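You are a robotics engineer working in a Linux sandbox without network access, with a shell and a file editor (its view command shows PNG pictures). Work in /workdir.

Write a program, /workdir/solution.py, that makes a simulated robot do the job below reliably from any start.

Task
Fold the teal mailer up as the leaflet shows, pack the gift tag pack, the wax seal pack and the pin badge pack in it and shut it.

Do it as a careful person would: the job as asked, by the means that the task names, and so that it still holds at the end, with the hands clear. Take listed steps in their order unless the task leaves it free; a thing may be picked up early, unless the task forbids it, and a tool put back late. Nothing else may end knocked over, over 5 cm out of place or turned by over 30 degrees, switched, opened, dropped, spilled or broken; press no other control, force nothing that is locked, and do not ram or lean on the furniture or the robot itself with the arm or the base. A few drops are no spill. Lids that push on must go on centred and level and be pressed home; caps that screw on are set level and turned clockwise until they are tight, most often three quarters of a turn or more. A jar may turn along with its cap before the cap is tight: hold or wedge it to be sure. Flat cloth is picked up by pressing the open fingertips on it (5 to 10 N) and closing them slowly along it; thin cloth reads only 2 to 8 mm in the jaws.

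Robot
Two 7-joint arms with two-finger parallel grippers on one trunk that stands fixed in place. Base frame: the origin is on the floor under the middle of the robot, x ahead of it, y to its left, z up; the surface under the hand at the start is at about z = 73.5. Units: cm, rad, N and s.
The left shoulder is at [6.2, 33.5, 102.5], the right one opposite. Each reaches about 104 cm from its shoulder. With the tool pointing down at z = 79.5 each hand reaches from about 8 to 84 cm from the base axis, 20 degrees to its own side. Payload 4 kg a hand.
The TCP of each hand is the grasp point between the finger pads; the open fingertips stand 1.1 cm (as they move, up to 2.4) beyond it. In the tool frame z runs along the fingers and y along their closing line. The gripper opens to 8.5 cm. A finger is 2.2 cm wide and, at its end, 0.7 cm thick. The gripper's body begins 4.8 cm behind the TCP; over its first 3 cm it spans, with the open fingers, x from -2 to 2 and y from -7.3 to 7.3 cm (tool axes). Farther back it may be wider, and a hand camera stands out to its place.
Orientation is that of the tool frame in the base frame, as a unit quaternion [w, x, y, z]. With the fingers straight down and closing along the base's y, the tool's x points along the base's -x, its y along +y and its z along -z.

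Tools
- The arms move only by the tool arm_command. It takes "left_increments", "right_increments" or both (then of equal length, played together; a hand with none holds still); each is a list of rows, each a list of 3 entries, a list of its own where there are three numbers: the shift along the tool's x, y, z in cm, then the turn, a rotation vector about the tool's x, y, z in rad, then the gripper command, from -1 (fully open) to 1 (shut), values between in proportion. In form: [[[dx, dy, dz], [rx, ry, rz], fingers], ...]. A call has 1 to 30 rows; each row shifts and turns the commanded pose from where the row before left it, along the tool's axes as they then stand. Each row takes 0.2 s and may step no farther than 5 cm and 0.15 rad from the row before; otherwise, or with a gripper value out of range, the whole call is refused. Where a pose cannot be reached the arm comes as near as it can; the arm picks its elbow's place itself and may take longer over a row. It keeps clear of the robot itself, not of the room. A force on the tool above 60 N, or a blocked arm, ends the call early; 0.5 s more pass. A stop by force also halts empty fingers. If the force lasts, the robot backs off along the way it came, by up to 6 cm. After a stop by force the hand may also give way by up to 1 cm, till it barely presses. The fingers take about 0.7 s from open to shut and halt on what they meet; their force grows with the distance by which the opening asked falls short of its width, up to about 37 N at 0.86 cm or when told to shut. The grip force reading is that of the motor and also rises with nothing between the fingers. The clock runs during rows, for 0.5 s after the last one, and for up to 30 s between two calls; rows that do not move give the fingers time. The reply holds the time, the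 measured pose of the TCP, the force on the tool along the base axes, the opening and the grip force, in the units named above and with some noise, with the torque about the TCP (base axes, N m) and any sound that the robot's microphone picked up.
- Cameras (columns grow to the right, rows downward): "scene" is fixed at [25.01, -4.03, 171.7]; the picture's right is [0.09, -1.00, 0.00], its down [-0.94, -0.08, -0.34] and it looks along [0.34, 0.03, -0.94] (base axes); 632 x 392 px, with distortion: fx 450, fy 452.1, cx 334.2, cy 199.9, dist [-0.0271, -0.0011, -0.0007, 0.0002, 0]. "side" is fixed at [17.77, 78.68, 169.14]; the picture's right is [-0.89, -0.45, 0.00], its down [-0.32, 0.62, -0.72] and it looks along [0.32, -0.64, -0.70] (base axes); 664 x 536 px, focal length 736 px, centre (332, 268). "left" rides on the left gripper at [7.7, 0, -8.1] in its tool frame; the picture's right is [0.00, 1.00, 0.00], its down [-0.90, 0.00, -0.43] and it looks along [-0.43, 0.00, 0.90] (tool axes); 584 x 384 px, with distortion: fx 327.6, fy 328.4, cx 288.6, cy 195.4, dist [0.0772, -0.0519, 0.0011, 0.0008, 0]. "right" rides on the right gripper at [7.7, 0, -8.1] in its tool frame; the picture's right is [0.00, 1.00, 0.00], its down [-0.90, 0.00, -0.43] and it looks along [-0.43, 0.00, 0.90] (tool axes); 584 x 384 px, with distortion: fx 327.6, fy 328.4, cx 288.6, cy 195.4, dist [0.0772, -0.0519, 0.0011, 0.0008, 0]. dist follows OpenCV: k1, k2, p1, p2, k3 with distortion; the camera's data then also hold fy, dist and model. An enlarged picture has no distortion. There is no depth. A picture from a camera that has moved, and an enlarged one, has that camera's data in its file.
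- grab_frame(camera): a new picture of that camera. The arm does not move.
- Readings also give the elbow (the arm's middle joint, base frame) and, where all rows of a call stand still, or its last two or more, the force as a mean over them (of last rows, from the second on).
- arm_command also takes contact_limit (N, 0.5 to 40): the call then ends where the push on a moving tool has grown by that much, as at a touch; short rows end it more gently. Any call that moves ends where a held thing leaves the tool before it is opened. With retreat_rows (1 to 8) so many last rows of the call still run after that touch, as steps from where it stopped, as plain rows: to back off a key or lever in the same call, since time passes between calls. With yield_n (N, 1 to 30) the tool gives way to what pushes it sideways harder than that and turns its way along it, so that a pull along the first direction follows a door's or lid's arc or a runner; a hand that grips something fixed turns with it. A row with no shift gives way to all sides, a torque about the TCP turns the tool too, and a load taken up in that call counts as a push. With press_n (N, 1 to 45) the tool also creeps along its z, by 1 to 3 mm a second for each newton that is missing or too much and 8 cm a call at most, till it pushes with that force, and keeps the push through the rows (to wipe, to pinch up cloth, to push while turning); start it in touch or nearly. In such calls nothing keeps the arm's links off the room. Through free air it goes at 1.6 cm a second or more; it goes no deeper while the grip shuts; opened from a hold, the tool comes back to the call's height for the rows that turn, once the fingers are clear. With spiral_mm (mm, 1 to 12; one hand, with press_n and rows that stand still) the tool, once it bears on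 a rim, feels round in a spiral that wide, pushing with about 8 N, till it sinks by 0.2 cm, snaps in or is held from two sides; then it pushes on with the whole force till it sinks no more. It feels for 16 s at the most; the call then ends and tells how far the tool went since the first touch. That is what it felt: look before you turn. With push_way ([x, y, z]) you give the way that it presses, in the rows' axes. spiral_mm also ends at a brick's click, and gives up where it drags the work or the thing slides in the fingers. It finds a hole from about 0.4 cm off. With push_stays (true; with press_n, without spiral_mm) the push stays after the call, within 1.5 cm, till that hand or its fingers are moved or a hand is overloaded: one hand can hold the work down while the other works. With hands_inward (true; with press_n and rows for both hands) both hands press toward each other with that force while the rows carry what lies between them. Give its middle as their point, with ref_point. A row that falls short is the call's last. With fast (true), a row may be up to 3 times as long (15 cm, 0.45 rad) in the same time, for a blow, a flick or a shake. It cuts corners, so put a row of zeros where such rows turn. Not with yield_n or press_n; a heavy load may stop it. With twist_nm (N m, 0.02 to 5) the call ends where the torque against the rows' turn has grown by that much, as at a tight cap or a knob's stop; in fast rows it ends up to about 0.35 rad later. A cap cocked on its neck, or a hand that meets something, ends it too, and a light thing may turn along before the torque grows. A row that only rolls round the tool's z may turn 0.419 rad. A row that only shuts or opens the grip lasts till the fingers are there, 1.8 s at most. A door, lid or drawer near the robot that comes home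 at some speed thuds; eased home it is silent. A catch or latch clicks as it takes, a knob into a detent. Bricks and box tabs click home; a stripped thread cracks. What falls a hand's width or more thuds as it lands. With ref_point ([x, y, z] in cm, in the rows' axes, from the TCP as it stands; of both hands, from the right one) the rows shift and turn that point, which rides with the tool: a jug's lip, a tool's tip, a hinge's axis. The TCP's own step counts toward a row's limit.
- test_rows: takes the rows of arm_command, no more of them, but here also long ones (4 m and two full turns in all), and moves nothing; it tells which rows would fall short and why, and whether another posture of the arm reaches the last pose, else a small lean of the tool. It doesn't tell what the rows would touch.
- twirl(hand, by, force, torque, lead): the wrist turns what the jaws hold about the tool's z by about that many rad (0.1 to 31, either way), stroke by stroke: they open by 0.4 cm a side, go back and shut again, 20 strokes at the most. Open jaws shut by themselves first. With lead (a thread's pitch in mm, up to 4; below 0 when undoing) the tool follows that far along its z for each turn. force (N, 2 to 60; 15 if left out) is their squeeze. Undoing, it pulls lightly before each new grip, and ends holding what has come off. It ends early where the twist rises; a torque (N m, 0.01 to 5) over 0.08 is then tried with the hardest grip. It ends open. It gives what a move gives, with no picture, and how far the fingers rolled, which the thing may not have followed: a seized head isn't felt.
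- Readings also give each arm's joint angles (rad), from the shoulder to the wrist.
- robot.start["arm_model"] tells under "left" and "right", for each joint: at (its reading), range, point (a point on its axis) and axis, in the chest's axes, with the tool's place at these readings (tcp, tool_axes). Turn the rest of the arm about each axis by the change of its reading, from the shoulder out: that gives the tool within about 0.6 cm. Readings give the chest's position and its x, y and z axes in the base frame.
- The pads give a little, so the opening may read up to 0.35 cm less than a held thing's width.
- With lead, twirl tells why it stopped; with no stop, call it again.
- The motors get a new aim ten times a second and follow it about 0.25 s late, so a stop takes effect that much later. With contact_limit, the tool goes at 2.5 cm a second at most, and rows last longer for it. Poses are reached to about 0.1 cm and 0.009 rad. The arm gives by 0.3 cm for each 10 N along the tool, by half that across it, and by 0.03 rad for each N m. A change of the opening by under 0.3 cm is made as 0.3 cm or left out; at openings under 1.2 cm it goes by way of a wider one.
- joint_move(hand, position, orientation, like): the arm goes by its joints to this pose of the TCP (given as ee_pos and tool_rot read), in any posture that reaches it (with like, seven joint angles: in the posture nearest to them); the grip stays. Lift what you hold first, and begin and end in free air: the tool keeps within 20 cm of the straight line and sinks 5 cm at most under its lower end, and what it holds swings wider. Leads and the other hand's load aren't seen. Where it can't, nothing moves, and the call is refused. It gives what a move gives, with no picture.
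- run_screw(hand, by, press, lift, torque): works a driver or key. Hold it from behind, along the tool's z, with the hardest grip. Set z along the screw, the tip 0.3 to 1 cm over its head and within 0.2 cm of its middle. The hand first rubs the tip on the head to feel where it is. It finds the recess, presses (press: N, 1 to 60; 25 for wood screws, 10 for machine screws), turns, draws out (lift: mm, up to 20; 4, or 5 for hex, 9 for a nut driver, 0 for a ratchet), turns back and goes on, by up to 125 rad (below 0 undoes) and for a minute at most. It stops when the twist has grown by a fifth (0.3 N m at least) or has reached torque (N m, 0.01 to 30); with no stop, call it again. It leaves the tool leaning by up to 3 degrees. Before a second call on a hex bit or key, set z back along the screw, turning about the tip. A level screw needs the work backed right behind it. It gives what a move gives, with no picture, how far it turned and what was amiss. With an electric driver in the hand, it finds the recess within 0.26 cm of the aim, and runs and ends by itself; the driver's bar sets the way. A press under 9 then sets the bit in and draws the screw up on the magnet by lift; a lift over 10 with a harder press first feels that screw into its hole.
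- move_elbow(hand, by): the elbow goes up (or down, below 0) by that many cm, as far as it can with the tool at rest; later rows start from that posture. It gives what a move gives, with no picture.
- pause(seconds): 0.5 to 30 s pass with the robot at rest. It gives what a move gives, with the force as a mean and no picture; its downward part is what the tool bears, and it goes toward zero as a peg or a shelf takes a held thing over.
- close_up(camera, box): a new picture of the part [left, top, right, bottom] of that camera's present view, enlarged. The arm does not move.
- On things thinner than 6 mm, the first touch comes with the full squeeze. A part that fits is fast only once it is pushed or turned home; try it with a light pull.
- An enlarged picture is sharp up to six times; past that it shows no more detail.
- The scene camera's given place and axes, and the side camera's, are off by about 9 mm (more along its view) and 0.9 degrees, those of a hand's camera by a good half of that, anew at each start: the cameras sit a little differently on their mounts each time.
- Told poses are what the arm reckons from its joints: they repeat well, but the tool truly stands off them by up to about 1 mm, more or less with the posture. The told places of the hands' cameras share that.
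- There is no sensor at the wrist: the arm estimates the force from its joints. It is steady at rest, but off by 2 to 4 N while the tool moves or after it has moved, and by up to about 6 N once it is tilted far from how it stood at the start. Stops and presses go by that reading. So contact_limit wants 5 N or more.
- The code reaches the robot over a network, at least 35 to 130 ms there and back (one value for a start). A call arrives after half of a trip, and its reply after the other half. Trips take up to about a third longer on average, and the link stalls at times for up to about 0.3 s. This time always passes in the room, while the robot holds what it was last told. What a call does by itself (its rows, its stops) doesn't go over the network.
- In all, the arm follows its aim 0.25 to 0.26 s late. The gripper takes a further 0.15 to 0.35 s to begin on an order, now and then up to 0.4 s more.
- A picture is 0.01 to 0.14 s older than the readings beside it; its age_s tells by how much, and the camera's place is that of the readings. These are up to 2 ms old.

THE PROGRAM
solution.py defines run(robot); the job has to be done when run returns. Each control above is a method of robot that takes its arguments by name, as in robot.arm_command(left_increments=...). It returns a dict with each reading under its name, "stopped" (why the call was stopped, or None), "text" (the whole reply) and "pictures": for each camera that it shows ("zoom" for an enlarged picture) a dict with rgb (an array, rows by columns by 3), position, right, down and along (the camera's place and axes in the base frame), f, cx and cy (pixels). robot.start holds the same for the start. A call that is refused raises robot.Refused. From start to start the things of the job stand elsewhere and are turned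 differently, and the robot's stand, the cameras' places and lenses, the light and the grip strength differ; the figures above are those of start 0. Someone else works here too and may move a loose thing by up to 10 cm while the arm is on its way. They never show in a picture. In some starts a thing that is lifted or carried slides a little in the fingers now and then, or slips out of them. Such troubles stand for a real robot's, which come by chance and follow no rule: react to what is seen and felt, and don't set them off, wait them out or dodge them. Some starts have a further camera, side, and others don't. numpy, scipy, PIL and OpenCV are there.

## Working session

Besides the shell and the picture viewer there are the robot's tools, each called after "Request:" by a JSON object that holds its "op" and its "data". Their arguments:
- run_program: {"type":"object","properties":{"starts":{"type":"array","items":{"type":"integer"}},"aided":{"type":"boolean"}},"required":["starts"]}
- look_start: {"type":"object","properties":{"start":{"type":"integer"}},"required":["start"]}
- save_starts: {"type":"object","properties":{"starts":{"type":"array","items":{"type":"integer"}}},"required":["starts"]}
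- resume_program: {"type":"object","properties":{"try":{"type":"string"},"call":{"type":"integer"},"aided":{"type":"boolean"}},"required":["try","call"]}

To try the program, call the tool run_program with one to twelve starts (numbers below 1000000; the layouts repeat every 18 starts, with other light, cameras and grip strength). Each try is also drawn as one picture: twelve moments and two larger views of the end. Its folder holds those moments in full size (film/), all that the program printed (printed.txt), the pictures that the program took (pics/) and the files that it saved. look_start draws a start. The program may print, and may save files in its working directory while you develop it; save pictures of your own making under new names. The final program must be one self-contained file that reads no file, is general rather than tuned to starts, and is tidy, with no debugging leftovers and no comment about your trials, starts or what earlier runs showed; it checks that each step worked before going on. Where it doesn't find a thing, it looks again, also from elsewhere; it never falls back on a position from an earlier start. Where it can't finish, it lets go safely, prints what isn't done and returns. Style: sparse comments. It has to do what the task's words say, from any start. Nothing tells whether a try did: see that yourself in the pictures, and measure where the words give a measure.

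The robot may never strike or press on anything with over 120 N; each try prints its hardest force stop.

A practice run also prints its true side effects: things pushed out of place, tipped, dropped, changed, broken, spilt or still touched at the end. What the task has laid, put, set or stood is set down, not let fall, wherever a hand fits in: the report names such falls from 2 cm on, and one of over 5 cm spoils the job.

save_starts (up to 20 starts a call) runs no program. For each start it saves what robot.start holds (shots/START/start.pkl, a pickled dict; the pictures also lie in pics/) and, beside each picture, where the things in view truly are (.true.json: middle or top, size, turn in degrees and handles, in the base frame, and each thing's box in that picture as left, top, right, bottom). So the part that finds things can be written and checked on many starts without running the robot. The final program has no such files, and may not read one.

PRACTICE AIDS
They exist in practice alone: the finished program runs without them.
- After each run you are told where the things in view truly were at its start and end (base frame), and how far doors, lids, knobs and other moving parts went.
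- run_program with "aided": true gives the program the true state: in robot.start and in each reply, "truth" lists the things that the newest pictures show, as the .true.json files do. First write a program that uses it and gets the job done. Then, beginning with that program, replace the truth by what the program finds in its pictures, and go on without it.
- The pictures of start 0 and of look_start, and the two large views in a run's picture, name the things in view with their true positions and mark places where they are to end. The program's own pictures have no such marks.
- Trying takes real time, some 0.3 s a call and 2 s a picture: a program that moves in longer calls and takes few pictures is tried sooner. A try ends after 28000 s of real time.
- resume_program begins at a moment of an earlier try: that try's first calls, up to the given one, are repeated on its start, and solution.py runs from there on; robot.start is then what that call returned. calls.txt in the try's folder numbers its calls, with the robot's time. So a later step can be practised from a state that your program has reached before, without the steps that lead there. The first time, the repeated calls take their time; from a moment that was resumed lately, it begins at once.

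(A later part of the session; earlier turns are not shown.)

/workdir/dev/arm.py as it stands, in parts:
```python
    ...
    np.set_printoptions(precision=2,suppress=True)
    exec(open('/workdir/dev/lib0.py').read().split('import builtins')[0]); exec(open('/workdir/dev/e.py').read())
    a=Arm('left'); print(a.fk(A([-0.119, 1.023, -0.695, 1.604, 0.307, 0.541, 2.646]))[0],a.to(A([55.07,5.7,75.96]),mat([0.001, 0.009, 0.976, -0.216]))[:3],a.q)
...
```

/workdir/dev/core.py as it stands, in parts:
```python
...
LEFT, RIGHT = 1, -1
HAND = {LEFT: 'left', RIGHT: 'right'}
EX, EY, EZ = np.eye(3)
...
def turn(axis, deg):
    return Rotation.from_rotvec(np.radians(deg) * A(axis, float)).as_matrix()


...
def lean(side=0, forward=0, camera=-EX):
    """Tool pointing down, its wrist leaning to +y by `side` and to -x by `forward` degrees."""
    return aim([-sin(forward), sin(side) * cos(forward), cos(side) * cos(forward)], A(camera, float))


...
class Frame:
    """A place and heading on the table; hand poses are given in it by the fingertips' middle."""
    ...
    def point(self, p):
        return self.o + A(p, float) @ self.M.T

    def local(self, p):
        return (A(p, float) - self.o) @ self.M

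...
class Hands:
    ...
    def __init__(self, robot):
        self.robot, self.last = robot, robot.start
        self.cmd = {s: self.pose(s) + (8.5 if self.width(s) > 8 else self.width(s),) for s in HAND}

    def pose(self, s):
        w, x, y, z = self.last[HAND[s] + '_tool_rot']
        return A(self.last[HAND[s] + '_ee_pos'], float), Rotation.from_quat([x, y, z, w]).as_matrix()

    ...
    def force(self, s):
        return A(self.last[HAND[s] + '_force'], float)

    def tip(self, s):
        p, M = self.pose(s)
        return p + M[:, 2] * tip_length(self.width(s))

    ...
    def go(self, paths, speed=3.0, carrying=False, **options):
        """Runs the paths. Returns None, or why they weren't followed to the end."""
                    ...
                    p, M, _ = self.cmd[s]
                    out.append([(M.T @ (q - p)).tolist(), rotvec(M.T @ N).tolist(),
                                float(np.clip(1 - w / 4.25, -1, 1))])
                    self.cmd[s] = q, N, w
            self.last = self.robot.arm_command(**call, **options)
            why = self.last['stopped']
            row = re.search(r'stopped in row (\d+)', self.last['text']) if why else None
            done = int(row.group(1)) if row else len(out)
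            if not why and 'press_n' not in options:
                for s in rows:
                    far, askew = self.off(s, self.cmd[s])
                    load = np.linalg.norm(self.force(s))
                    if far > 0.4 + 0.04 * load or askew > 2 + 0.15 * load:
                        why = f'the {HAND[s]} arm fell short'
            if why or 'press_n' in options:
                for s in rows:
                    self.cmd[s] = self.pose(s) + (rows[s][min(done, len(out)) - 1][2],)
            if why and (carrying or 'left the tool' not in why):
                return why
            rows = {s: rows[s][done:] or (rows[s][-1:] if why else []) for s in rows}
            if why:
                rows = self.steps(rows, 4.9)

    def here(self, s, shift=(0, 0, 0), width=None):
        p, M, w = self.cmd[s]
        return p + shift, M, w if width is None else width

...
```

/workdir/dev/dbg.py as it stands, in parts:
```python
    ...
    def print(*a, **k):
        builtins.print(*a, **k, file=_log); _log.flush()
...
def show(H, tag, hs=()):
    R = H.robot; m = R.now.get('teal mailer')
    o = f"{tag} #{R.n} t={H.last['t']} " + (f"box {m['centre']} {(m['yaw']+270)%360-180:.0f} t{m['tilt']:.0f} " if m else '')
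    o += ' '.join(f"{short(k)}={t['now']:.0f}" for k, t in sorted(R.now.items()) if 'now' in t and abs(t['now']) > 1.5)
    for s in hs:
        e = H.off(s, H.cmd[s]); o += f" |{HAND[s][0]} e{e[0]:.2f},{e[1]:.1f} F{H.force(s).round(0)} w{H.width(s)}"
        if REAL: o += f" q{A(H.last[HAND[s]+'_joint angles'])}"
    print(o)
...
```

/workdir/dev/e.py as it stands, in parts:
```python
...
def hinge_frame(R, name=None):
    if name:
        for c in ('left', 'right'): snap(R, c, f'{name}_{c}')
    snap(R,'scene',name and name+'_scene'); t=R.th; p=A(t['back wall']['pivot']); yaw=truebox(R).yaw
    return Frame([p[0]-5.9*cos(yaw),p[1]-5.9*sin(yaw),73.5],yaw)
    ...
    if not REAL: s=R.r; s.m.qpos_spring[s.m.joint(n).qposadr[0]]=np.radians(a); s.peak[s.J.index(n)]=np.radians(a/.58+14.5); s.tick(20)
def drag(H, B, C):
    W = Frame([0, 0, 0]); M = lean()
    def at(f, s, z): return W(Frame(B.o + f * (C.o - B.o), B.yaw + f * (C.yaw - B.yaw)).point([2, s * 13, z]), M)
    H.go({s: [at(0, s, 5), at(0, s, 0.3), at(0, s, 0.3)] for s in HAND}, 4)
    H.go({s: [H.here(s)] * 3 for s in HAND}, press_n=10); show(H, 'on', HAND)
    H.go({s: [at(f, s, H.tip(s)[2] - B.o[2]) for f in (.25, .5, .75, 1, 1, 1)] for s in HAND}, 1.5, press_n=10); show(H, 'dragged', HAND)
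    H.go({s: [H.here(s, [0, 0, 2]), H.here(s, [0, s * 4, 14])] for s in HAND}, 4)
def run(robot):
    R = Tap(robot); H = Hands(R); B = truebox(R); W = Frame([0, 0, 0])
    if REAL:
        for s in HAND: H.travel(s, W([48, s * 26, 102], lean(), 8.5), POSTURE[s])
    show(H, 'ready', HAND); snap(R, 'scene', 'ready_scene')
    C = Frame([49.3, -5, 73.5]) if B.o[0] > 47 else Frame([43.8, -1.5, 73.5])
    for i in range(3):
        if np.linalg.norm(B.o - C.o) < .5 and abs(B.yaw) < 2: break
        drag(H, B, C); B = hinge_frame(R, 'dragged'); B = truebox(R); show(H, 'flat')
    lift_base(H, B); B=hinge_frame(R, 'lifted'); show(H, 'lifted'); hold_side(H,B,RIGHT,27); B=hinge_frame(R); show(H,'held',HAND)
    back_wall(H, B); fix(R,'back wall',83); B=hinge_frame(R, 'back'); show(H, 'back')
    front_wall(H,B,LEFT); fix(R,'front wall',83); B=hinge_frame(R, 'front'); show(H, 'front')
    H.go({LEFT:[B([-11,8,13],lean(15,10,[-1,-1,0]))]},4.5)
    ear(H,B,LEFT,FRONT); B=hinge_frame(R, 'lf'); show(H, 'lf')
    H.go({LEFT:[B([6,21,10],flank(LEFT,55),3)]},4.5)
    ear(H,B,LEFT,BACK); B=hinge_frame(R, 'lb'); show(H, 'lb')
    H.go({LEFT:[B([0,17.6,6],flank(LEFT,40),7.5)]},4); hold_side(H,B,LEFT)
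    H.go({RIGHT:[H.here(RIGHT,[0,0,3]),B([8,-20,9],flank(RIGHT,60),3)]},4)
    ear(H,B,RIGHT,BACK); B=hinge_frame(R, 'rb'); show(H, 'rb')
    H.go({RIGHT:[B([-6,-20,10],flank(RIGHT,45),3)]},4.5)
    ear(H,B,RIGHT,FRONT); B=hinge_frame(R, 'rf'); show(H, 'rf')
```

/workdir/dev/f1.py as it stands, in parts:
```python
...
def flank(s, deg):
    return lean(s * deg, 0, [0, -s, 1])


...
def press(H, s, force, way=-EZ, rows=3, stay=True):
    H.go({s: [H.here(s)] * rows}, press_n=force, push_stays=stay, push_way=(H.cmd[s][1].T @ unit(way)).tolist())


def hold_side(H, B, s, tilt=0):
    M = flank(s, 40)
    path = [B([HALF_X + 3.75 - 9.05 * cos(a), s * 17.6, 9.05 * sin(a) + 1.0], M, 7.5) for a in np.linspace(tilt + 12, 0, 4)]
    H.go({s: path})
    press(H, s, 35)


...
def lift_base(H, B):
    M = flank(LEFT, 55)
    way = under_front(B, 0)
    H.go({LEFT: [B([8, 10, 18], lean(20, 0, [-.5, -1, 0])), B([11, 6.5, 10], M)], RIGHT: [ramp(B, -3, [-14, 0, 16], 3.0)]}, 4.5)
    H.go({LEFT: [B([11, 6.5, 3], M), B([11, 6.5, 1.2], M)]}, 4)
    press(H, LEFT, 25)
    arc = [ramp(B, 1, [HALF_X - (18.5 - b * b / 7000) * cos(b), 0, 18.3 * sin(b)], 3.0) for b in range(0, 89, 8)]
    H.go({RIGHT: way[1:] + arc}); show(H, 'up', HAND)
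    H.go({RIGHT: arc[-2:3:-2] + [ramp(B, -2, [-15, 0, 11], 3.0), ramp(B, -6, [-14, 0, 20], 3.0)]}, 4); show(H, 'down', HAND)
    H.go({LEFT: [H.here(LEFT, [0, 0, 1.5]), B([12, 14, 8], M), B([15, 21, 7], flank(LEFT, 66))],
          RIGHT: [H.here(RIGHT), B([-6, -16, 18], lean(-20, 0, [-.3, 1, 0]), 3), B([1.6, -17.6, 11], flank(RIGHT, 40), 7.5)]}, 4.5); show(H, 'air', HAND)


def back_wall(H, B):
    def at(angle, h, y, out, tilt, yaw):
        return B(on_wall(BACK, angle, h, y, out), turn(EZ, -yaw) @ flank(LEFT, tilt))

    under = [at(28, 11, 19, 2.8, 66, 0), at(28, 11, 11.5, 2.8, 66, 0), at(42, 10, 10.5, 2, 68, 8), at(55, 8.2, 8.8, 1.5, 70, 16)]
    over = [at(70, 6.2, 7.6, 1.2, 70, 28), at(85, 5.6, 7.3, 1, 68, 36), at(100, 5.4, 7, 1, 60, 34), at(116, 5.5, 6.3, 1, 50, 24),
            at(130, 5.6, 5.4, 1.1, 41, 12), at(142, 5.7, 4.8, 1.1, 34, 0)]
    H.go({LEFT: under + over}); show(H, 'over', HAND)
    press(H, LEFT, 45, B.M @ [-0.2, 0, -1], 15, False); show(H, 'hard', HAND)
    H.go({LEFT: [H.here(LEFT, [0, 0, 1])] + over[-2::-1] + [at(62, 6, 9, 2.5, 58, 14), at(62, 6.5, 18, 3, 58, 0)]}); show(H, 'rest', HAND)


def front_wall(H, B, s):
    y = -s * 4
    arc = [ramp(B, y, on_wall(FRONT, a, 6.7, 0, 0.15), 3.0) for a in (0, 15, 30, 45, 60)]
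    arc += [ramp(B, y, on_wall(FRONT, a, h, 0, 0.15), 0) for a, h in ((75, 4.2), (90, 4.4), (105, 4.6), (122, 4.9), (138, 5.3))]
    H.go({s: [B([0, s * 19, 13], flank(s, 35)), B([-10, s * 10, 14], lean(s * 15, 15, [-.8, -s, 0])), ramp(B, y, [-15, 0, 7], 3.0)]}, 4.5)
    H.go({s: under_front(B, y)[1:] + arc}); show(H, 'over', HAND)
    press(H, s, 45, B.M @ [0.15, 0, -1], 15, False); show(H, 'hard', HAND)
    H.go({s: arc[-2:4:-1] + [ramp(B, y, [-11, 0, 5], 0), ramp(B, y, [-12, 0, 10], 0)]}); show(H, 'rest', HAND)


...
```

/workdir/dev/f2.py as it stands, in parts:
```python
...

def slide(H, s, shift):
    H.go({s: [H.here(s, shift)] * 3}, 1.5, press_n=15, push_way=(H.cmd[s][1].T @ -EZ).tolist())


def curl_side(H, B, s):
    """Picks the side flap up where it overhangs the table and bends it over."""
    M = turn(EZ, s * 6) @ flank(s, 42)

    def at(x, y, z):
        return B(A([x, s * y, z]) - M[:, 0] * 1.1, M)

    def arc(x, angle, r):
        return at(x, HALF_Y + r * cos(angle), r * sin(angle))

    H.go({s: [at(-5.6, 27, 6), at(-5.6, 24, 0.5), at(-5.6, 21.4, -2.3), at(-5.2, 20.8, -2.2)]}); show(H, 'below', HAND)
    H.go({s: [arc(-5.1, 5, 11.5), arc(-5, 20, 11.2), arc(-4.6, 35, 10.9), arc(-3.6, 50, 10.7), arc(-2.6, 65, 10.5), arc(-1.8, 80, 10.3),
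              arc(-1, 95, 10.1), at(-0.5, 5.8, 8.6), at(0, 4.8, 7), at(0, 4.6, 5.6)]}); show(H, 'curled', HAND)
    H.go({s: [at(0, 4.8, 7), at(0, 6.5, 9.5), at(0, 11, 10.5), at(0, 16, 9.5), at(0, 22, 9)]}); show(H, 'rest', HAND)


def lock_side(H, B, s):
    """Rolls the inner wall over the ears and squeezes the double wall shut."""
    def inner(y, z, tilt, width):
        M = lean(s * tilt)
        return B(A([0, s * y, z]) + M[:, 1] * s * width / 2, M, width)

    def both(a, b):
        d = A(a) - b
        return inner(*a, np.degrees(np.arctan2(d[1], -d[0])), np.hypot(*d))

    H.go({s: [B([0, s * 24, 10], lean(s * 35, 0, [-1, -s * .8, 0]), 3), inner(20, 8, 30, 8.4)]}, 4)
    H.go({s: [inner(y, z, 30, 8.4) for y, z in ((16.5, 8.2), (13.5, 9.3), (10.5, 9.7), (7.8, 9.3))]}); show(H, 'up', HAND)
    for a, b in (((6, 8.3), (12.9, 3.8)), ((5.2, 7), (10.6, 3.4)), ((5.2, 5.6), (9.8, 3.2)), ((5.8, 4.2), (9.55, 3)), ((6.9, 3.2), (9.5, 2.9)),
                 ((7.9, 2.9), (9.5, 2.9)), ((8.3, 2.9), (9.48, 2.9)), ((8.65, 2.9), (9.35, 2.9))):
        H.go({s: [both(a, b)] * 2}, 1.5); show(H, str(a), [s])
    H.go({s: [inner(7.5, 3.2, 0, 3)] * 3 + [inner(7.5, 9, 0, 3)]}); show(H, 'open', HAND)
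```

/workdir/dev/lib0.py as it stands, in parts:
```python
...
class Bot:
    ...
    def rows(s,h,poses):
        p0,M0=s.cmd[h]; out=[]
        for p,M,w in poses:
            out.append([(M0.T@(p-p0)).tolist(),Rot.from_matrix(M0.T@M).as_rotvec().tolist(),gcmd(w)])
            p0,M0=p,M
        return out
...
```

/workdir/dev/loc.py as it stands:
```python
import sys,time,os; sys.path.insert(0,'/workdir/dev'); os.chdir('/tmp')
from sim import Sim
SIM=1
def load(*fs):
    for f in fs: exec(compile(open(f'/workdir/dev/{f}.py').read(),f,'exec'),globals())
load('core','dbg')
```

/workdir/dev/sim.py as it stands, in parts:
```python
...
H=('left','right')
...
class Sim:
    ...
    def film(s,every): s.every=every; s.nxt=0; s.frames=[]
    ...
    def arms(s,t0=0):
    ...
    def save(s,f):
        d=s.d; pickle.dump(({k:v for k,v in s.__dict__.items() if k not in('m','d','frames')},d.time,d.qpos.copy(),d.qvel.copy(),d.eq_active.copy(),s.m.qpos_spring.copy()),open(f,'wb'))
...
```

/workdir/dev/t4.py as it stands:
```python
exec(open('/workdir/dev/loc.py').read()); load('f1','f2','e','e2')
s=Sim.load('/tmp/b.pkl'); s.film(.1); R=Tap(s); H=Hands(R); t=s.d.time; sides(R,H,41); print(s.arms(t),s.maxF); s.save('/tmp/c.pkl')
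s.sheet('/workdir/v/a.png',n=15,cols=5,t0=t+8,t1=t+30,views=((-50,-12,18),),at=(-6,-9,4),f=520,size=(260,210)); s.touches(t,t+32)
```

```bash
cd /workdir; python3 - <<'E'
s=open('dev/f2.py').read()
a=s.index("def slide"); b=s.index("def curl_side")
s=s[:a]+'''def drag(H, B, C, hands):
    """Moves the mailer from B to C under fingertips that stand on it."""
    H.go({s: [H.here(s)] * 3 for s in hands}, press_n=10)
    spots = {s: B.local(H.tip(s)) for s in hands}
    frames = [Frame(B.o + f * (C.o - B.o), B.yaw + f * (C.yaw - B.yaw)) for f in (.25, .5, .75, 1, 1, 1)]
    H.go({s: [H.here(s, F.point(spots[s]) - B.point(spots[s])) for F in frames] for s in hands}, 1.5, press_n=10)


'''+s[b:]
s=s.replace("M = turn(EZ, s * 6) @ flank(s, 42)","M = flank(s, 42)").replace("at(-5.6, 27, 6), at(-5.6, 24, 0.5), at(-5.6, 21.4, -2.3), at(-5.2, 20.8, -2.2)","at(-5, 27, 6), at(-5, 24, 0.5), at(-5, 21.4, -2.3), at(-4.9, 20.8, -2.2)").replace("arc(-5.1, 5, 11.5), arc(-5, 20, 11.2), arc(-4.6, 35","arc(-4.9, 5, 11.5), arc(-4.8, 20, 11.2), arc(-4.4, 35")
s=s.replace("inner(20, 8, 30, 8.4)]","inner(20, 7.6, 30, 8.4)]").replace("((16.5, 8.2), (13.5, 9.3), (10.5, 9.7), (7.8, 9.3))","((14.5, 7.6), (11, 8.2), (8.2, 7.9))")
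s=s.replace("((6, 8.3), (12.9, 3.8)), ((5.2, 7), (10.6, 3.4)), ((5.2, 5.6), (9.8, 3.2)), ((5.8, 4.2), (9.55, 3))","((6.2, 7), (13, 3)), ((5.4, 6), (10.8, 3)), ((5.4, 5), (9.8, 3)), ((5.9, 4), (9.55, 3))")
open('dev/f2.py','w').write(s)
s=open('dev/e.py').read().replace('drag(H, B, C)','drag0(H, B, C)'); open('dev/e.py','w').write(s)
E
cat > dev/e2.py <<'E'
def sides(R, H, edge):
    B = hinge_frame(R)
    H.go({LEFT: [H.here(LEFT, [0, 0, 3]), B([0, 15, 12], flank(LEFT, 35))], RIGHT: [B([0, -20, 10], flank(RIGHT, 35))]}, 4)
    for s in (RIGHT, LEFT):
        if s == LEFT:
            H.go({LEFT: [H.here(LEFT, [0, 0, 2]), B([0, 7, 12], flank(LEFT, 35)), B([2, 20, 10], flank(LEFT, 35))],
                  RIGHT: [H.here(RIGHT), B([0, -12, 13], lean(-15, 0, [-1, 1, 0])), B([0, -9, 13], flank(RIGHT, 35))]}, 4)
        M = flank(-s, 35); N = flank(s, 35)
        H.go({-s: [B([0, -s * 7, 12], M), B([0.4, -s * 2.5, 4], M), B([0.4, -s * 1.5, 1.1], M)], s: [B([2.5, s * 19, 8], N), B([2.5, s * 19, 4], N), B([2.5, s * 19, 1.1], N)]}, 4)
        C = Frame([edge + 3.2, B.o[1], 73.5], s * 5)
        press(H, s, 10); press(H, -s, 10)
        spots = {h: B.local(H.tip(h)) for h in HAND}
        H.go({h: [H.here(h, C.point(spots[h]) - B.point(spots[h]))] * 3 for h in HAND}, 1.5); show(H, 'slid', HAND)
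        H.go({s: [H.here(s, [0, 0, 3]), C([-3, s * 27, 7], flank(s, 42))]}, 4)
        press(H, -s, 30); B = hinge_frame(R, f'slid{s}'); show(H, 'slid', HAND)
        curl_side(H, B, s); B = hinge_frame(R, f'curled{s}'); show(H, 'curled')
        lock_side(H, B, s); B = hinge_frame(R, f'locked{s}'); show(H, 'locked')
E
python3 dev/t4.py | cut -c1-170 | sed -E 's/(lbe|lfe|rbe|rfe)=9[01] //g'
```

```text
slid #6 t=95.4 box [44.2, -4.7, 73.7] -3 t0 bw=82 fw=83 |l e0.06,0.1 F[ 4. -0. 10.] w0 |r e0.07,0.1 F[ 4.  1. 10.] w0
slid #11 t=98.0 box [44.2, -4.7, 73.7] -3 t0 bw=82 fw=83 |l e0.00,0.0 F[ 2. -3. 28.] w0 |r e0.25,0.1 F[0. 0. 0.] w0
below #12 t=100.0 box [44.2, -4.6, 73.7] -3 t0 bw=82 fw=83 |l e0.05,0.0 F[ 1. -2. 30.] w0 |r e0.17,0.7 F[-5. -5.  6.] w0
curled #13 t=103.0 box [44.2, -4.6, 73.7] -3 t0 bw=86 fw=85 rbe=89 rfe=89 riw=66 row=85 rwt=72 |l e0.07,0.1 F[ 2. -0. 31.] w0 |r e0.09,0.5 F[-4.  2. 12.] w0
rest #14 t=105.5 box [44.2, -4.6, 73.6] -3 t0 bw=82 fw=83 riw=38 row=40 rwt=35 |l e0.08,0.1 F[ 1.  0. 29.] w0 |r e0.26,0.1 F[-0. -0.  0.] w0
curled #17 t=105.5 box [44.2, -4.6, 73.7] -3 t0 bw=82 fw=83 riw=38 row=40 rwt=35
up #19 t=110.3 box [44.2, -4.6, 73.7] -3 t0 bw=82 fw=83 riw=48 row=69 rwt=48 |l e0.09,0.2 F[ 0.  1. 30.] w0 |r e0.25,0.1 F[-0. -1.  0.] w8.4
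(6.2, 7) #20 t=111.5 box [44.2, -4.6, 73.7] -3 t0 bw=82 fw=83 riw=56 row=68 rwt=55 |r e0.26,0.1 F[-0. -1.  1.] w7.89
(5.4, 6) #21 t=112.5 box [44.2, -4.6, 73.6] -3 t0 bw=82 fw=83 rbe=92 rfe=93 riw=74 row=72 rwt=43 |r e0.10,0.4 F[-2.  4.  9.] w6.2
(5.4, 5) #22 t=113.4 box [44.2, -4.6, 73.7] -3 t0 bw=84 fw=84 rbe=89 rfe=89 riw=69 row=82 rwt=57 |r e0.19,0.3 F[-1. -3.  3.] w4.85
(5.9, 4) #23 t=114.6 box [44.2, -4.6, 73.7] -3 t0 bw=83 fw=84 riw=74 row=88 rwt=64 |r e0.19,0.2 F[-1. -2.  3.] w3.79
(6.9, 3.2) #24 t=115.8 box [44.2, -4.6, 73.7] -3 t0 bw=82 fw=84 riw=81 row=89 rwt=75 |r e0.17,0.2 F[-1. -2.  4.] w2.63
(7.9, 2.9) #25 t=116.8 box [44.1, -4.6, 73.7] -3 t0 bw=82 fw=84 riw=92 row=90 rwt=78 |r e0.24,0.0 F[-1. -0.  2.] w1.62
(8.3, 2.9) #26 t=117.8 box [44.1, -4.6, 73.7] -3 t0 bw=82 fw=83 riw=96 row=90 rwt=81 |r e0.23,0.1 F[-1. -1.  2.] w1.2
   click
(8.65, 2.9) #27 t=118.7 box [44.1, -4.6, 73.7] -3 t0 bw=82 fw=83 riw=96 row=90 rwt=84 |r e0.24,0.2 F[-2. -2.  1.] w0.95
open #28 t=120.5 box [44.1, -4.6, 73.7] -3 t0 bw=82 fw=83 riw=93 row=89 rwt=86 |l e0.10,0.1 F[-0.  0. 31.] w0 |r e0.34,0.1 F[-0. -0.  0.] w3.0
locked #31 t=120.5 box [44.1, -4.6, 73.7] -3 t0 bw=82 fw=83 riw=93 row=89 rwt=86
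slid #36 t=129.2 box [44.1, -4.6, 73.7] 2 t0 bw=82 fw=83 riw=93 row=89 rwt=86 |l e0.08,0.2 F[ 5. -1. 10.] w0 |r e0.04,0.1 F[-2.  1.  8.] w0
slid #41 t=131.8 box [44.1, -4.6, 73.7] 2 t0 bw=82 fw=83 riw=93 row=89 rwt=87 |l e0.24,0.1 F[ 0. -0.  0.] w0 |r e0.00,0.0 F[-1.  3. 27.] w0
below #42 t=133.8 box [44.1, -4.7, 73.6] 2 t0 bw=83 fw=83 rbe=89 rfe=89 riw=91 row=89 rwt=88 |l e0.37,1.3 F[-8.  8. 11.] w0 |r e0.09,0.1 F[ 1.  1. 21.] w0
curled #43 t=136.7 box [44.2, -4.6, 73.6] 2 t0 bw=87 fw=88 lbe=89 lfe=89 liw=69 low=84 lwt=68 riw=91 row=89 rwt=88 |l e0.06,0.5 F[-2. -3. 15.] w0 |r e0.06,0
rest #44 t=139.3 box [44.2, -4.6, 73.6] 2 t0 bw=86 fw=86 liw=40 low=40 lwt=32 riw=91 row=89 rwt=88 |l e0.26,0.1 F[-0. -0.  0.] w0 |r e0.06,0.0
curled #47 t=139.3 box [44.2, -4.6, 73.6] 2 t0 bw=86 fw=86 liw=40 low=40 lwt=32 riw=91 row=89 rwt=88
up #49 t=144.1 box [44.2, -4.6, 73.6] 2 t0 bw=85 fw=82 liw=53 low=64 lwt=48 riw=91 row=89 rwt=88 |l e0.25,0.1 F[-0.  1.  0.] w8.4 |r e0.08,0.1
(6.2, 7) #50 t=145.3 box [44.2, -4.6, 73.6] 2 t0 bw=85 fw=82 liw=60 low=63 lwt=55 riw=91 row=89 rwt=88 |l e0.26,0.1 F[-0.  0.  1.] w7.89
(5.4, 6) #51 t=146.2 box [44.2, -4.6, 73.7] 2 t0 bw=84 fw=83 liw=69 low=62 riw=91 row=89 rwt=88 |l e0.15,0.8 F[-1.  4.  4.] w6.33
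(5.4, 5) #52 t=147.2 box [44.2, -4.7, 73.6] 2 t0 bw=84 fw=83 liw=70 low=66 riw=91 row=89 rwt=88 |l e0.17,1.0 F[-3.  7. 10.] w6.29
(5.9, 4) #53 t=148.4 box [44.2, -4.7, 73.7] 2 t0 bw=84 fw=83 liw=70 low=69 lwt=4 riw=91 row=89 rwt=88 |l e0.11,0.6 F[-2.  3.  3.] w6.29
(6.9, 3.2) #54 t=149.6 box [44.2, -4.7, 73.7] 2 t0 bw=84 fw=83 liw=70 low=69 lwt=13 riw=91 row=89 rwt=88 |l e0.26,0.3 F[-2.  1. -0.] w6.29
(7.9, 2.9) #55 t=150.6 box [44.2, -4.6, 73.7] 2 t0 bw=84 fw=83 liw=70 low=69 lwt=19 riw=91 row=89 rwt=88 |l e0.52,0.4 F[-1. -2. -8.] w6.28
(8.3, 2.9) #56 t=151.5 box [44.2, -4.6, 73.7] 2 t0 bw=84 fw=83 liw=70 low=68 lwt=20 riw=91 row=89 rwt=88 |l e0.59,0.4 F[-0. -3. -9.] w6.28
(8.65, 2.9) #57 t=152.5 box [44.2, -4.6, 73.7] 2 t0 bw=84 fw=83 liw=70 low=67 lwt=21 riw=91 row=89 rwt=88 |l e0.60,0.4 F[ -0.  -4. -10.] w6.27
open #58 t=154.3 box [44.2, -4.7, 73.7] 2 t0 bw=84 fw=83 liw=46 low=58 lwt=29 riw=91 row=89 rwt=88 |l e0.34,0.2 F[-0.  0.  0.] w3.0 |r e0.05,0
locked #61 t=154.3 box [44.2, -4.7, 73.6] 2 t0 bw=84 fw=83 liw=47 low=57 lwt=30 riw=91 row=89 rwt=88
l: short 0.0@121.0 q6min 0.06 q7max 2.54 q4max 2.26; r: short 0.0@125.4 q6min 0.22 q7max 2.59 q4max 2.20; arm gap 16.6@150.6 81.78855273738554
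87.6 l:pad0-liw l:pad1-liw | 88.0 | 91.8 r:pad0-riw r:pad1-riw | 93.0 l:pad0-b l:pad1-b r:pad0-riw r:pad1-riw | 94.4 r:pad0-riw r:pad1-riw | 94.5 l:pad0-b l:pad1-b r:pad0
```

```bash
cd /workdir; python3 - <<'E'
s=open('dev/f2.py').read()
a=s.index("def drag"); b=s.index("def curl_side")
s=s[:a]+'''def drag(H, B, C):
    """Moves the mailer from B to C under the fingertips of both hands."""
    push = dict(press_n=12, push_way=(H.cmd[LEFT][1].T @ -EZ).tolist())
    H.go({s: [H.here(s)] * 4 for s in HAND}, **push)
    spots = {s: B.local(H.tip(s)) for s in HAND}
    frames = [Frame(B.o + f * (C.o - B.o), B.yaw + f * (C.yaw - B.yaw)) for f in (.25, .5, .75, 1, 1, 1)]
    H.go({s: [H.here(s, F.point(spots[s]) - B.point(spots[s])) for F in frames] for s in HAND}, 1.2, **push)


'''+s[b:]
a=s.index("    for a, b in (((6.2"); b=s.index("        H.go({s: [both(a, b)] * 2}")
s=s[:a]+'''    for a, b in (((8, 7.8), (12.7, 4.6)), ((6.4, 7.6), (10.9, 4.5)), ((5.2, 7.2), (9.65, 4.2)), ((5.1, 5.8), (9.55, 3.6)), ((5.8, 4.3), (9.55, 3.1)),
                 ((6.9, 3.2), (9.5, 2.9)), ((7.9, 2.9), (9.5, 2.9)), ((8.3, 2.9), (9.48, 2.9)), ((8.65, 2.9), (9.35, 2.9))):
'''+s[b:]
s=s.replace("((14.5, 7.6), (11, 8.2), (8.2, 7.9))","((14.5, 7.6), (11, 8.2), (9.4, 8.1))")
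open('dev/f2.py','w').write(s)
s=open('dev/e2.py').read()
a=s.index("        press(H, s, 10)"); b=s.index("        H.go({s: [H.here(s, [0, 0, 3]), C(")
s=s[:a]+"        drag(H, B, C)\n"+s[b:]
s=s.replace("s * 5)","s * 6.5)")
open('dev/e2.py','w').write(s)
E
sed -i 's/; s.touches.*//' dev/t4.py; python3 dev/t4.py | cut -c1-150 | sed -E 's/(lbe|lfe|rbe|rfe)=(9[01]|89) //g; s/box \[[^]]*\]//' | grep -v -E '^(\(7|\(8.3|\(6.9|\(6.4)'
```

```text
slid #10 t=97.8  -4 t0 bw=82 fw=83 |l e0.00,0.0 F[ 2. -3. 30.] w0 |r e0.32,0.2 F[ 0. -0.  0.] w0
below #11 t=99.8  -4 t0 bw=82 fw=83 |l e0.04,0.1 F[ 1. -2. 30.] w0 |r e0.32,0.2 F[ 0. -0.  0.] w0
curled #12 t=102.8  -4 t0 bw=85 fw=85 riw=62 row=85 rwt=76 |l e0.05,0.1 F[ 1. -1. 28.] w0 |r e0.15,0
rest #13 t=105.4  -4 t0 bw=82 fw=84 riw=34 row=40 rwt=36 |l e0.07,0.1 F[ 1. -1. 32.] w0 |r e0.34,0.2
curled #16 t=105.4  -4 t0 bw=82 fw=84 riw=34 row=40 rwt=36
up #18 t=110.1  -4 t0 bw=82 fw=83 riw=43 row=64 rwt=48 |l e0.08,0.2 F[ 0.  0. 30.] w0 |r e0.33,0.1 F
(8, 7.8) #19 t=111.3  -4 t0 bw=82 fw=83 riw=49 row=65 rwt=54 |r e0.35,0.1 F[-0. -0.  0.] w5.69
(5.2, 7.2) #21 t=113.5  -4 t0 bw=82 fw=83 riw=46 row=87 rwt=49 |r e0.27,0.3 F[-0. -2.  3.] w5.38
(5.1, 5.8) #22 t=114.4  -4 t0 bw=82 fw=83 riw=54 row=89 rwt=58 |r e0.28,0.2 F[-1. -2.  3.] w4.97
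(5.8, 4.3) #23 t=115.6  -4 t0 bw=82 fw=83 riw=64 row=88 rwt=70 |r e0.27,0.2 F[-1. -2.  3.] w3.95
   click
(8.65, 2.9) #27 t=119.7  -4 t0 bw=82 fw=83 riw=95 row=90 rwt=85 |r e0.31,0.4 F[-1. -0.  1.] w0.94
open #28 t=121.5  -4 t0 bw=82 fw=83 riw=92 row=89 rwt=87 |l e0.09,0.2 F[-1.  1. 31.] w0 |r e0.00,0.0
locked #31 t=121.5  -4 t0 bw=82 fw=83 riw=92 row=89 rwt=87
slid #40 t=132.2  3 t0 bw=83 fw=83 riw=91 row=89 rwt=88 |l e0.30,0.2 F[ 0. -0.  0.] w0 |r e0.00,0.0 
below #41 t=134.2  3 t0 bw=84 fw=83 riw=91 row=89 rwt=89 |l e0.25,0.4 F[-2.  2.  3.] w0 |r e0.05,0.1
curled #42 t=137.2  3 t0 bw=85 fw=87 liw=64 low=86 lwt=74 riw=91 row=89 rwt=89 |l e0.16,0.6 F[-3. -1
rest #43 t=139.7  3 t0 bw=86 fw=85 liw=36 low=40 lwt=37 riw=90 row=89 rwt=89 |l e0.33,0.2 F[-0.  0. 
curled #46 t=139.7  3 t0 bw=86 fw=85 liw=36 low=40 lwt=37 riw=90 row=89 rwt=89
up #48 t=144.5  3 t0 bw=85 fw=85 liw=46 low=59 lwt=49 riw=90 row=89 rwt=89 |l e0.34,0.2 F[-0.  0.  0
(8, 7.8) #49 t=145.7  3 t0 bw=85 fw=84 liw=53 low=54 lwt=56 riw=90 row=89 rwt=89 |l e0.35,0.2 F[-1. 
(5.2, 7.2) #51 t=147.8  3 t0 bw=84 fw=83 liw=47 low=87 lwt=48 riw=90 row=89 rwt=89 |l e0.29,0.4 F[-1
(5.1, 5.8) #52 t=148.8  3 t0 bw=83 fw=83 liw=55 low=88 lwt=57 riw=90 row=89 rwt=89 |l e0.28,0.4 F[-1
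(5.8, 4.3) #53 t=150.0  4 t0 bw=83 fw=83 liw=66 low=88 lwt=69 riw=90 row=89 rwt=89 |l e0.28,0.3 F[-1
   click
(8.65, 2.9) #57 t=154.1  3 t0 bw=82 fw=83 liw=96 low=90 lwt=85 riw=91 row=89 rwt=89 |l e0.31,0.4 F[-
open #58 t=155.9  3 t0 bw=82 fw=83 liw=93 low=89 lwt=87 riw=91 row=89 rwt=89 |l e0.00,0.0 F[-0.  0. 
locked #61 t=155.9  3 t0 bw=82 fw=83 liw=93 low=89 lwt=87 riw=91 row=89 rwt=89
l: short 0.0@137.8 q6min 0.04 q7max 2.53 q4max 2.28; r: short 0.0@126.4 q6min 0.18 q7max 2.58 q4max 2.23; arm gap 16.6@152.2 56.377515442743885
```

```bash
cd /workdir; python3 - <<'E'
s=open('dev/core.py').read()
a=s.index("            if not why and 'press_n' not in options:"); b=s.index("            if why and (carrying")
s=s[:a]+'''            if 'out of reach' in self.last['text']:
                why = why or 'out of reach'
            for s in rows:
                if why or 'press_n' in options or (s in self.loaded and np.linalg.norm(self.force(s)) < 8):
                    self.cmd[s] = self.pose(s) + (rows[s][min(done, len(out)) - 1][2],)
                    (self.loaded.add if 'press_n' in options else self.loaded.discard)(s)
'''+s[b:]
s=s.replace("        self.robot, self.last = robot, robot.start\n","        self.robot, self.last = robot, robot.start\n        self.loaded = set()  # hands whose commanded pose lies deeper than the measured one\n")
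open('dev/core.py','w').write(s)
s=open('dev/f1.py').read()
s=s.replace('''def hold_side(''','''def crease(H, s, way):
    press(H, s, 45, way, 15, False); show(H, 'hard', HAND)
    press(H, s, 5, way, 7, False); show(H, 'eased', [s])


def rise(H, *hands):
    H.go({s: [H.here(s, [0, 0, 4])] for s in hands}, 4)


def hold_side(''')
s=s.replace("press(H, LEFT, 45, B.M @ [-0.2, 0, -1], 15, False); show(H, 'hard', HAND)","crease(H, LEFT, B.M @ [-0.2, 0, -1])").replace("[H.here(LEFT, [0, 0, 1])] + over[-2::-1]","over[::-1]")
s=s.replace("press(H, s, 45, B.M @ [0.15, 0, -1], 15, False); show(H, 'hard', HAND)","crease(H, s, B.M @ [0.15, 0, -1])").replace("arc[-2:4:-1]","arc[:4:-1]")
s=s.replace("    H.go({LEFT: [H.here(LEFT, [0, 0, 1.5]), B([12, 14, 8], M), ","    rise(H, LEFT)\n    H.go({LEFT: [B([12, 14, 8], M), ").replace("RIGHT: [H.here(RIGHT), B([-6, -16, 18]","RIGHT: [B([-6, -16, 18]")
open('dev/f1.py','w').write(s)
s=open('dev/e.py').read()
s=s.replace("H.go({RIGHT:[H.here(RIGHT,[0,0,3]),B([8","rise(H,RIGHT); H.go({RIGHT:[B([8")
s=s.replace("    H.go({s: [H.here(s, [0, 0, 2]), H.here(s, [0, s * 4, 14])] for s in HAND}, 4)","    H.go({s: [H.here(s, [0, 0, 3]), H.here(s, [0, s * 4, 14])] for s in HAND}, 4)")
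a=s.index("    H.go({s: [H.here(s)] * 3 for s in HAND}, press_n=10)"); b=s.index("    H.go({s: [H.here(s, [0, 0, 3]), H.here")
s=s[:a]+"    drag(H, B, C)\n"+s[b:]
s=s.replace("at(0, s, 0.3), at(0, s, 0.3)]","at(0, s, 0.5)]")
s+="    sides(R, H, C.o[0] - 8.3)\n"
open('dev/e.py','w').write(s)
s=open('dev/e2.py').read()
s=s.replace("H.go({LEFT: [H.here(LEFT, [0, 0, 3]), B([0, 15","rise(H, LEFT); H.go({LEFT: [B([0, 15").replace("H.go({LEFT: [H.here(LEFT, [0, 0, 2]), B([0, 7, 12]","rise(H, LEFT); H.go({LEFT: [B([0, 7, 12]").replace("RIGHT: [H.here(RIGHT), B([0, -12, 13]","RIGHT: [B([0, -12, 13]")
open('dev/e2.py','w').write(s)
E
cat > dev/t3.py <<'E'
exec(open('/workdir/dev/loc.py').read()); load('f1','f2','e','e2')
s=Sim((52,-7,15),edge=41); s.film(.1); run(s); print(s.arms(),s.maxF); s.save('/tmp/c.pkl')
E
python3 dev/t3.py | cut -c1-150 | grep -E '^(flat|back|front|rf|locked|l:| +click)'; cat dev/core.py dev/dbg.py dev/f1.py dev/f2.py dev/e.py dev/e2.py > solution.py
```

```text
flat #8 t=7.7 box [49.8, -5.3, 73.7] 3 t0 
flat #15 t=13.9 box [49.4, -5.1, 73.7] 1 t0 
back #35 t=48.8 box [47.4, -4.9, 73.7] 5 t0 bw=82 fw=13 lbe=-37 llw=4 lid=-2 rbe=-44
front #43 t=64.9 box [48.0, -4.8, 73.7] 3 t0 bw=83 fw=83 lbe=-38 lfe=-44 llw=3 rbe=-44 rfe=-45
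rf #75 t=106.3 box [47.1, -4.6, 73.7] 3 t0 bw=81 fw=82 lbe=91 lfe=91 llw=23 rbe=91 rfe=91
   click
locked #107 t=140.5 box [44.2, -4.8, 73.7] -4 t0 bw=82 fw=83 lbe=91 lfe=91 llw=23 rbe=90 rfe=90 riw=94 row=89 rwt=86
   click
locked #138 t=175.4 box [44.2, -4.1, 73.6] 0 t0 bw=81 fw=84 lbe=90 lfe=90 liw=96 llw=26 low=89 lwt=83 lid=-2 rbe=90 rfe=90 riw=93 row=89 rwt=86
l: short 0.0@79.0 q6min -0.16 q7max 2.81 q4max 2.28; r: short 0.0@145.8 q6min 0.17 q7max 2.65 q4max 2.32; arm gap 17.1@136.8 55.81425711945206
```

Request:
{"op": "run_program", "data": {"starts": [9,8], "aided": true}}

```text
start 9: the program ran to its end; ended at 209 s after 142 calls; force stops 2, the hardest at 68 N; side effects: order box is still touched; order box right inner is still touched; picture: runs/018_start9/film.png
truly, at the start (base frame, cm): teal mailer middle [49.4, -8.1, 73.6], turned -95.0 degrees; gift tag pack middle [73.8, 13.2, 74.3], turned 45.0 degrees; teal mailer inside top [49.8, -8.1, 73.8], turned -95.0 degrees; wax seal pack middle [62.0, -32.3, 74.3], turned 172.0 degrees; pin badge pack middle [77.8, -27.4, 74.3], turned 72.0 degrees; folded white t-shirt middle [57.1, -50.9, 78.7], turned -90.0 degrees; teal mailer right inner wall middle [47.6, -27.4, 73.6], turned to 0.0 degrees (shut 90.0, open 0.0); teal mailer right wall top middle [47.9, -24.0, 73.6], turned to 0.0 degrees (shut 90.0, open 0.0); folded white t-shirt middle [57.7, -51.5, 76.6], turned -89.0 degrees; folded white t-shirt middle [58.0, -51.1, 74.5], turned -91.0 degrees; teal mailer right outer wall middle [48.2, -20.5, 73.6], turned to -0.0 degrees (shut 90.0, open 0.0); teal mailer right back ear middle [57.2, -20.5, 73.6], turned to 0.0 degrees (shut 90.0, open 0.0); teal mailer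 left wall top middle [50.9, 7.8, 73.6], turned to 0.0 degrees (shut 90.0, open 0.0); teal mailer left front ear middle [41.6, 4.3, 73.6], turned to -0.0 degrees (shut 90.0, open 0.0); teal mailer left inner wall middle [51.2, 11.2, 73.6], turned to 0.0 degrees (shut 90.0, open 0.0); teal mailer left outer wall middle [50.5, 4.4, 73.6], turned to -0.0 degrees (shut 90.0, open 0.0)
truly, at the end (base frame, cm): teal mailer middle [44.9, -6.6, 73.6], turned -92.0 degrees; gift tag pack middle [73.8, 13.2, 74.3], turned 45.0 degrees; teal mailer inside top [45.3, -6.6, 73.8], turned -92.0 degrees; wax seal pack middle [62.0, -32.3, 74.3], turned 172.0 degrees; pin badge pack middle [77.8, -27.4, 74.3], turned 72.0 degrees; teal mailer back wall middle [51.5, -6.8, 76.7], turned to 77.4 degrees (shut 90.0, open 0.0); teal mailer right back ear middle [48.6, -15.7, 77.2], turned to 88.7 degrees (shut 90.0, open 0.0); teal mailer right front ear middle [40.6, -15.5, 77.2], turned to 88.8 degrees (shut 90.0, open 0.0); teal mailer front wall middle [38.3, -6.4, 76.7], turned to 77.5 degrees (shut 90.0, open 0.0); teal mailer left back ear middle [49.1, 2.3, 77.2], turned to 89.6 degrees (shut 90.0, open 0.0); teal mailer left lid wing middle [53.7, 3.7, 85.5], turned to 1.3 degrees (shut 90.0, open 0.0); teal mailer left front ear middle [41.2, 2.5, 77.2], turned to 89.7 degrees (shut 90.0, open 0.0); teal mailer right outer wall middle [44.6, -18.4, 75.7], turned to 39.5 degrees (shut 90.0, open 0.0); teal mailer right inner wall middle [44.6, -18.4, 80.1], turned to 70.7 degrees (shut 90.0, open 0.0); teal mailer right wall top middle [44.5, -20.9, 78.0], turned to 35.3 degrees (shut 90.0, open 0.0); teal mailer left outer wall middle [45.2, 5.9, 73.7], turned to 0.0 degrees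 (shut 90.0, open 0.0)
truly, parts that move: teal mailer right inner wall turns from 90 (shut) to 0 (open) degrees: 0 at the start, 0 to 111.8 on the way, 70.7 at the end; teal mailer right wall top turns from 90 (shut) to 0 (open) degrees: 0 at the start, -0.5 to 59.8 on the way, 35.3 at the end; teal mailer right outer wall turns from 90 (shut) to 0 (open) degrees: -0 at the start, -0.4 to 94.6 on the way, 39.5 at the end; teal mailer right back ear turns from 90 (shut) to 0 (open) degrees: 0 at the start, -35.7 to 169.8 on the way, 88.7 at the end; teal mailer left wall top turns from 90 (shut) to 0 (open) degrees: 0 at the start, -0.4 to 1.2 on the way, -0.1 at the end; teal mailer left front ear turns from 90 (shut) to 0 (open) degrees: -0 at the start, -28 to 172 on the way, 89.7 at the end; teal mailer left inner wall turns from 90 (shut) to 0 (open) degrees: 0 at the start, 0 to 1.3 on the way, 0 at the end; teal mailer left outer wall turns from 90 (shut) to 0 (open) degrees: -0 at the start, -9.7 to 1.3 on the way, 0 at the end

start 8: the program ran to its end; ended at 197 s after 142 calls; force stops 2, the hardest at 69 N; side effects: order box is still touched; order box right inner is still touched; picture: runs/018_start8/film.png
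truly, at the start (base frame, cm): teal mailer middle [45.2, -2.8, 73.6], turned -85.0 degrees; gift tag pack middle [40.5, 25.2, 74.3], turned -15.0 degrees; teal mailer inside top [45.6, -2.7, 73.8], turned -85.0 degrees; wax seal pack middle [61.8, -23.1, 74.3], turned 89.0 degrees; pin badge pack middle [73.5, -19.3, 74.3], turned 100.0 degrees; teal mailer left inner wall middle [43.5, 16.6, 73.6], turned to 0.0 degrees (shut 90.0, open 0.0); teal mailer left back ear middle [53.1, 9.6, 73.6], turned to 0.0 degrees (shut 90.0, open 0.0); teal mailer left wall top middle [43.8, 13.2, 73.6], turned to 0.0 degrees (shut 90.0, open 0.0); teal mailer left outer wall middle [44.1, 9.7, 73.6], turned to -0.0 degrees (shut 90.0, open 0.0); teal mailer left lid wing middle [62.3, 9.3, 73.6], turned to 0.0 degrees (shut 90.0, open 0.0); teal mailer left front ear middle [35.3, 8.0, 73.6], turned to -0.0 degrees (shut 90.0, open 0.0); teal mailer back wall middle [54.3, -2.0, 73.6], turned to -0.0 degrees (shut 90.0, open 0.0); teal mailer lid middle [63.1, -1.2, 73.6], turned to -0.0 degrees (shut 90.0, open 0.0); teal mailer right inner wall middle [47.0, -22.1, 73.6], turned to 0.0 degrees (shut 90.0, open 0.0); folded white t-shirt middle [52.1, -45.9, 78.7], turned -90.0 degrees; teal mailer right wall top middle [46.7, -18.7, 73.6], turned to 0.0 degrees (shut 90.0, open 0.0)
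truly, at the end (base frame, cm): teal mailer middle [39.2, -2.9, 73.6], turned -90.0 degrees; gift tag pack middle [40.5, 25.2, 74.3], turned -15.0 degrees; teal mailer inside top [39.6, -2.9, 73.8], turned -90.0 degrees; wax seal pack middle [61.8, -23.1, 74.3], turned 89.0 degrees; pin badge pack middle [73.5, -19.3, 74.3], turned 100.0 degrees; teal mailer back wall middle [45.7, -2.9, 76.8], turned to 79.4 degrees (shut 90.0, open 0.0); teal mailer front wall middle [32.8, -2.9, 76.7], turned to 80.0 degrees (shut 90.0, open 0.0); teal mailer right back ear middle [43.1, -12.0, 77.1], turned to 87.8 degrees (shut 90.0, open 0.0); teal mailer right front ear middle [35.4, -12.0, 77.1], turned to 87.8 degrees (shut 90.0, open 0.0); teal mailer left lid wing middle [47.4, 7.6, 85.6], turned to 1.3 degrees (shut 90.0, open 0.0); teal mailer left back ear middle [43.2, 6.1, 77.1], turned to 89.4 degrees (shut 90.0, open 0.0); teal mailer left front ear middle [35.4, 6.1, 77.1], turned to 90.0 degrees (shut 90.0, open 0.0); teal mailer right outer wall middle [39.2, -14.6, 75.7], turned to 41.2 degrees (shut 90.0, open 0.0); teal mailer right inner wall middle [39.2, -14.4, 80.0], turned to 72.8 degrees (shut 90.0, open 0.0); teal mailer right wall top middle [39.2, -17.1, 78.2], turned to 36.6 degrees (shut 90.0, open 0.0); teal mailer left outer wall middle [39.3, 9.6, 73.7], turned to 0.0 degrees (shut 90.0, open 0.0)
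truly, parts that move: teal mailer left inner wall turns from 90 (shut) to 0 (open) degrees: 0 at the start, 0 to 1.2 on the way, 0 at the end; teal mailer left back ear turns from 90 (shut) to 0 (open) degrees: 0 at the start, -37.2 to 169.9 on the way, 89.4 at the end; teal mailer left wall top turns from 90 (shut) to 0 (open) degrees: 0 at the start, -0.4 to 1.2 on the way, -0.1 at the end; teal mailer left outer wall turns from 90 (shut) to 0 (open) degrees: -0 at the start, -12.1 to 1.4 on the way, 0 at the end; teal mailer left lid wing turns from 90 (shut) to 0 (open) degrees: 0 at the start, 0 to 1.3 on the way, 1.3 at the end; teal mailer left front ear turns from 90 (shut) to 0 (open) degrees: -0 at the start, -30.8 to 172 on the way, 90 at the end; teal mailer back wall turns from 90 (shut) to 0 (open) degrees: -0 at the start, -0 to 151.3 on the way, 79.4 at the end; teal mailer lid turns from 90 (shut) to 0 (open) degrees: -0 at the start, -0.3 to 1.3 on the way, -0.2 at the end
```

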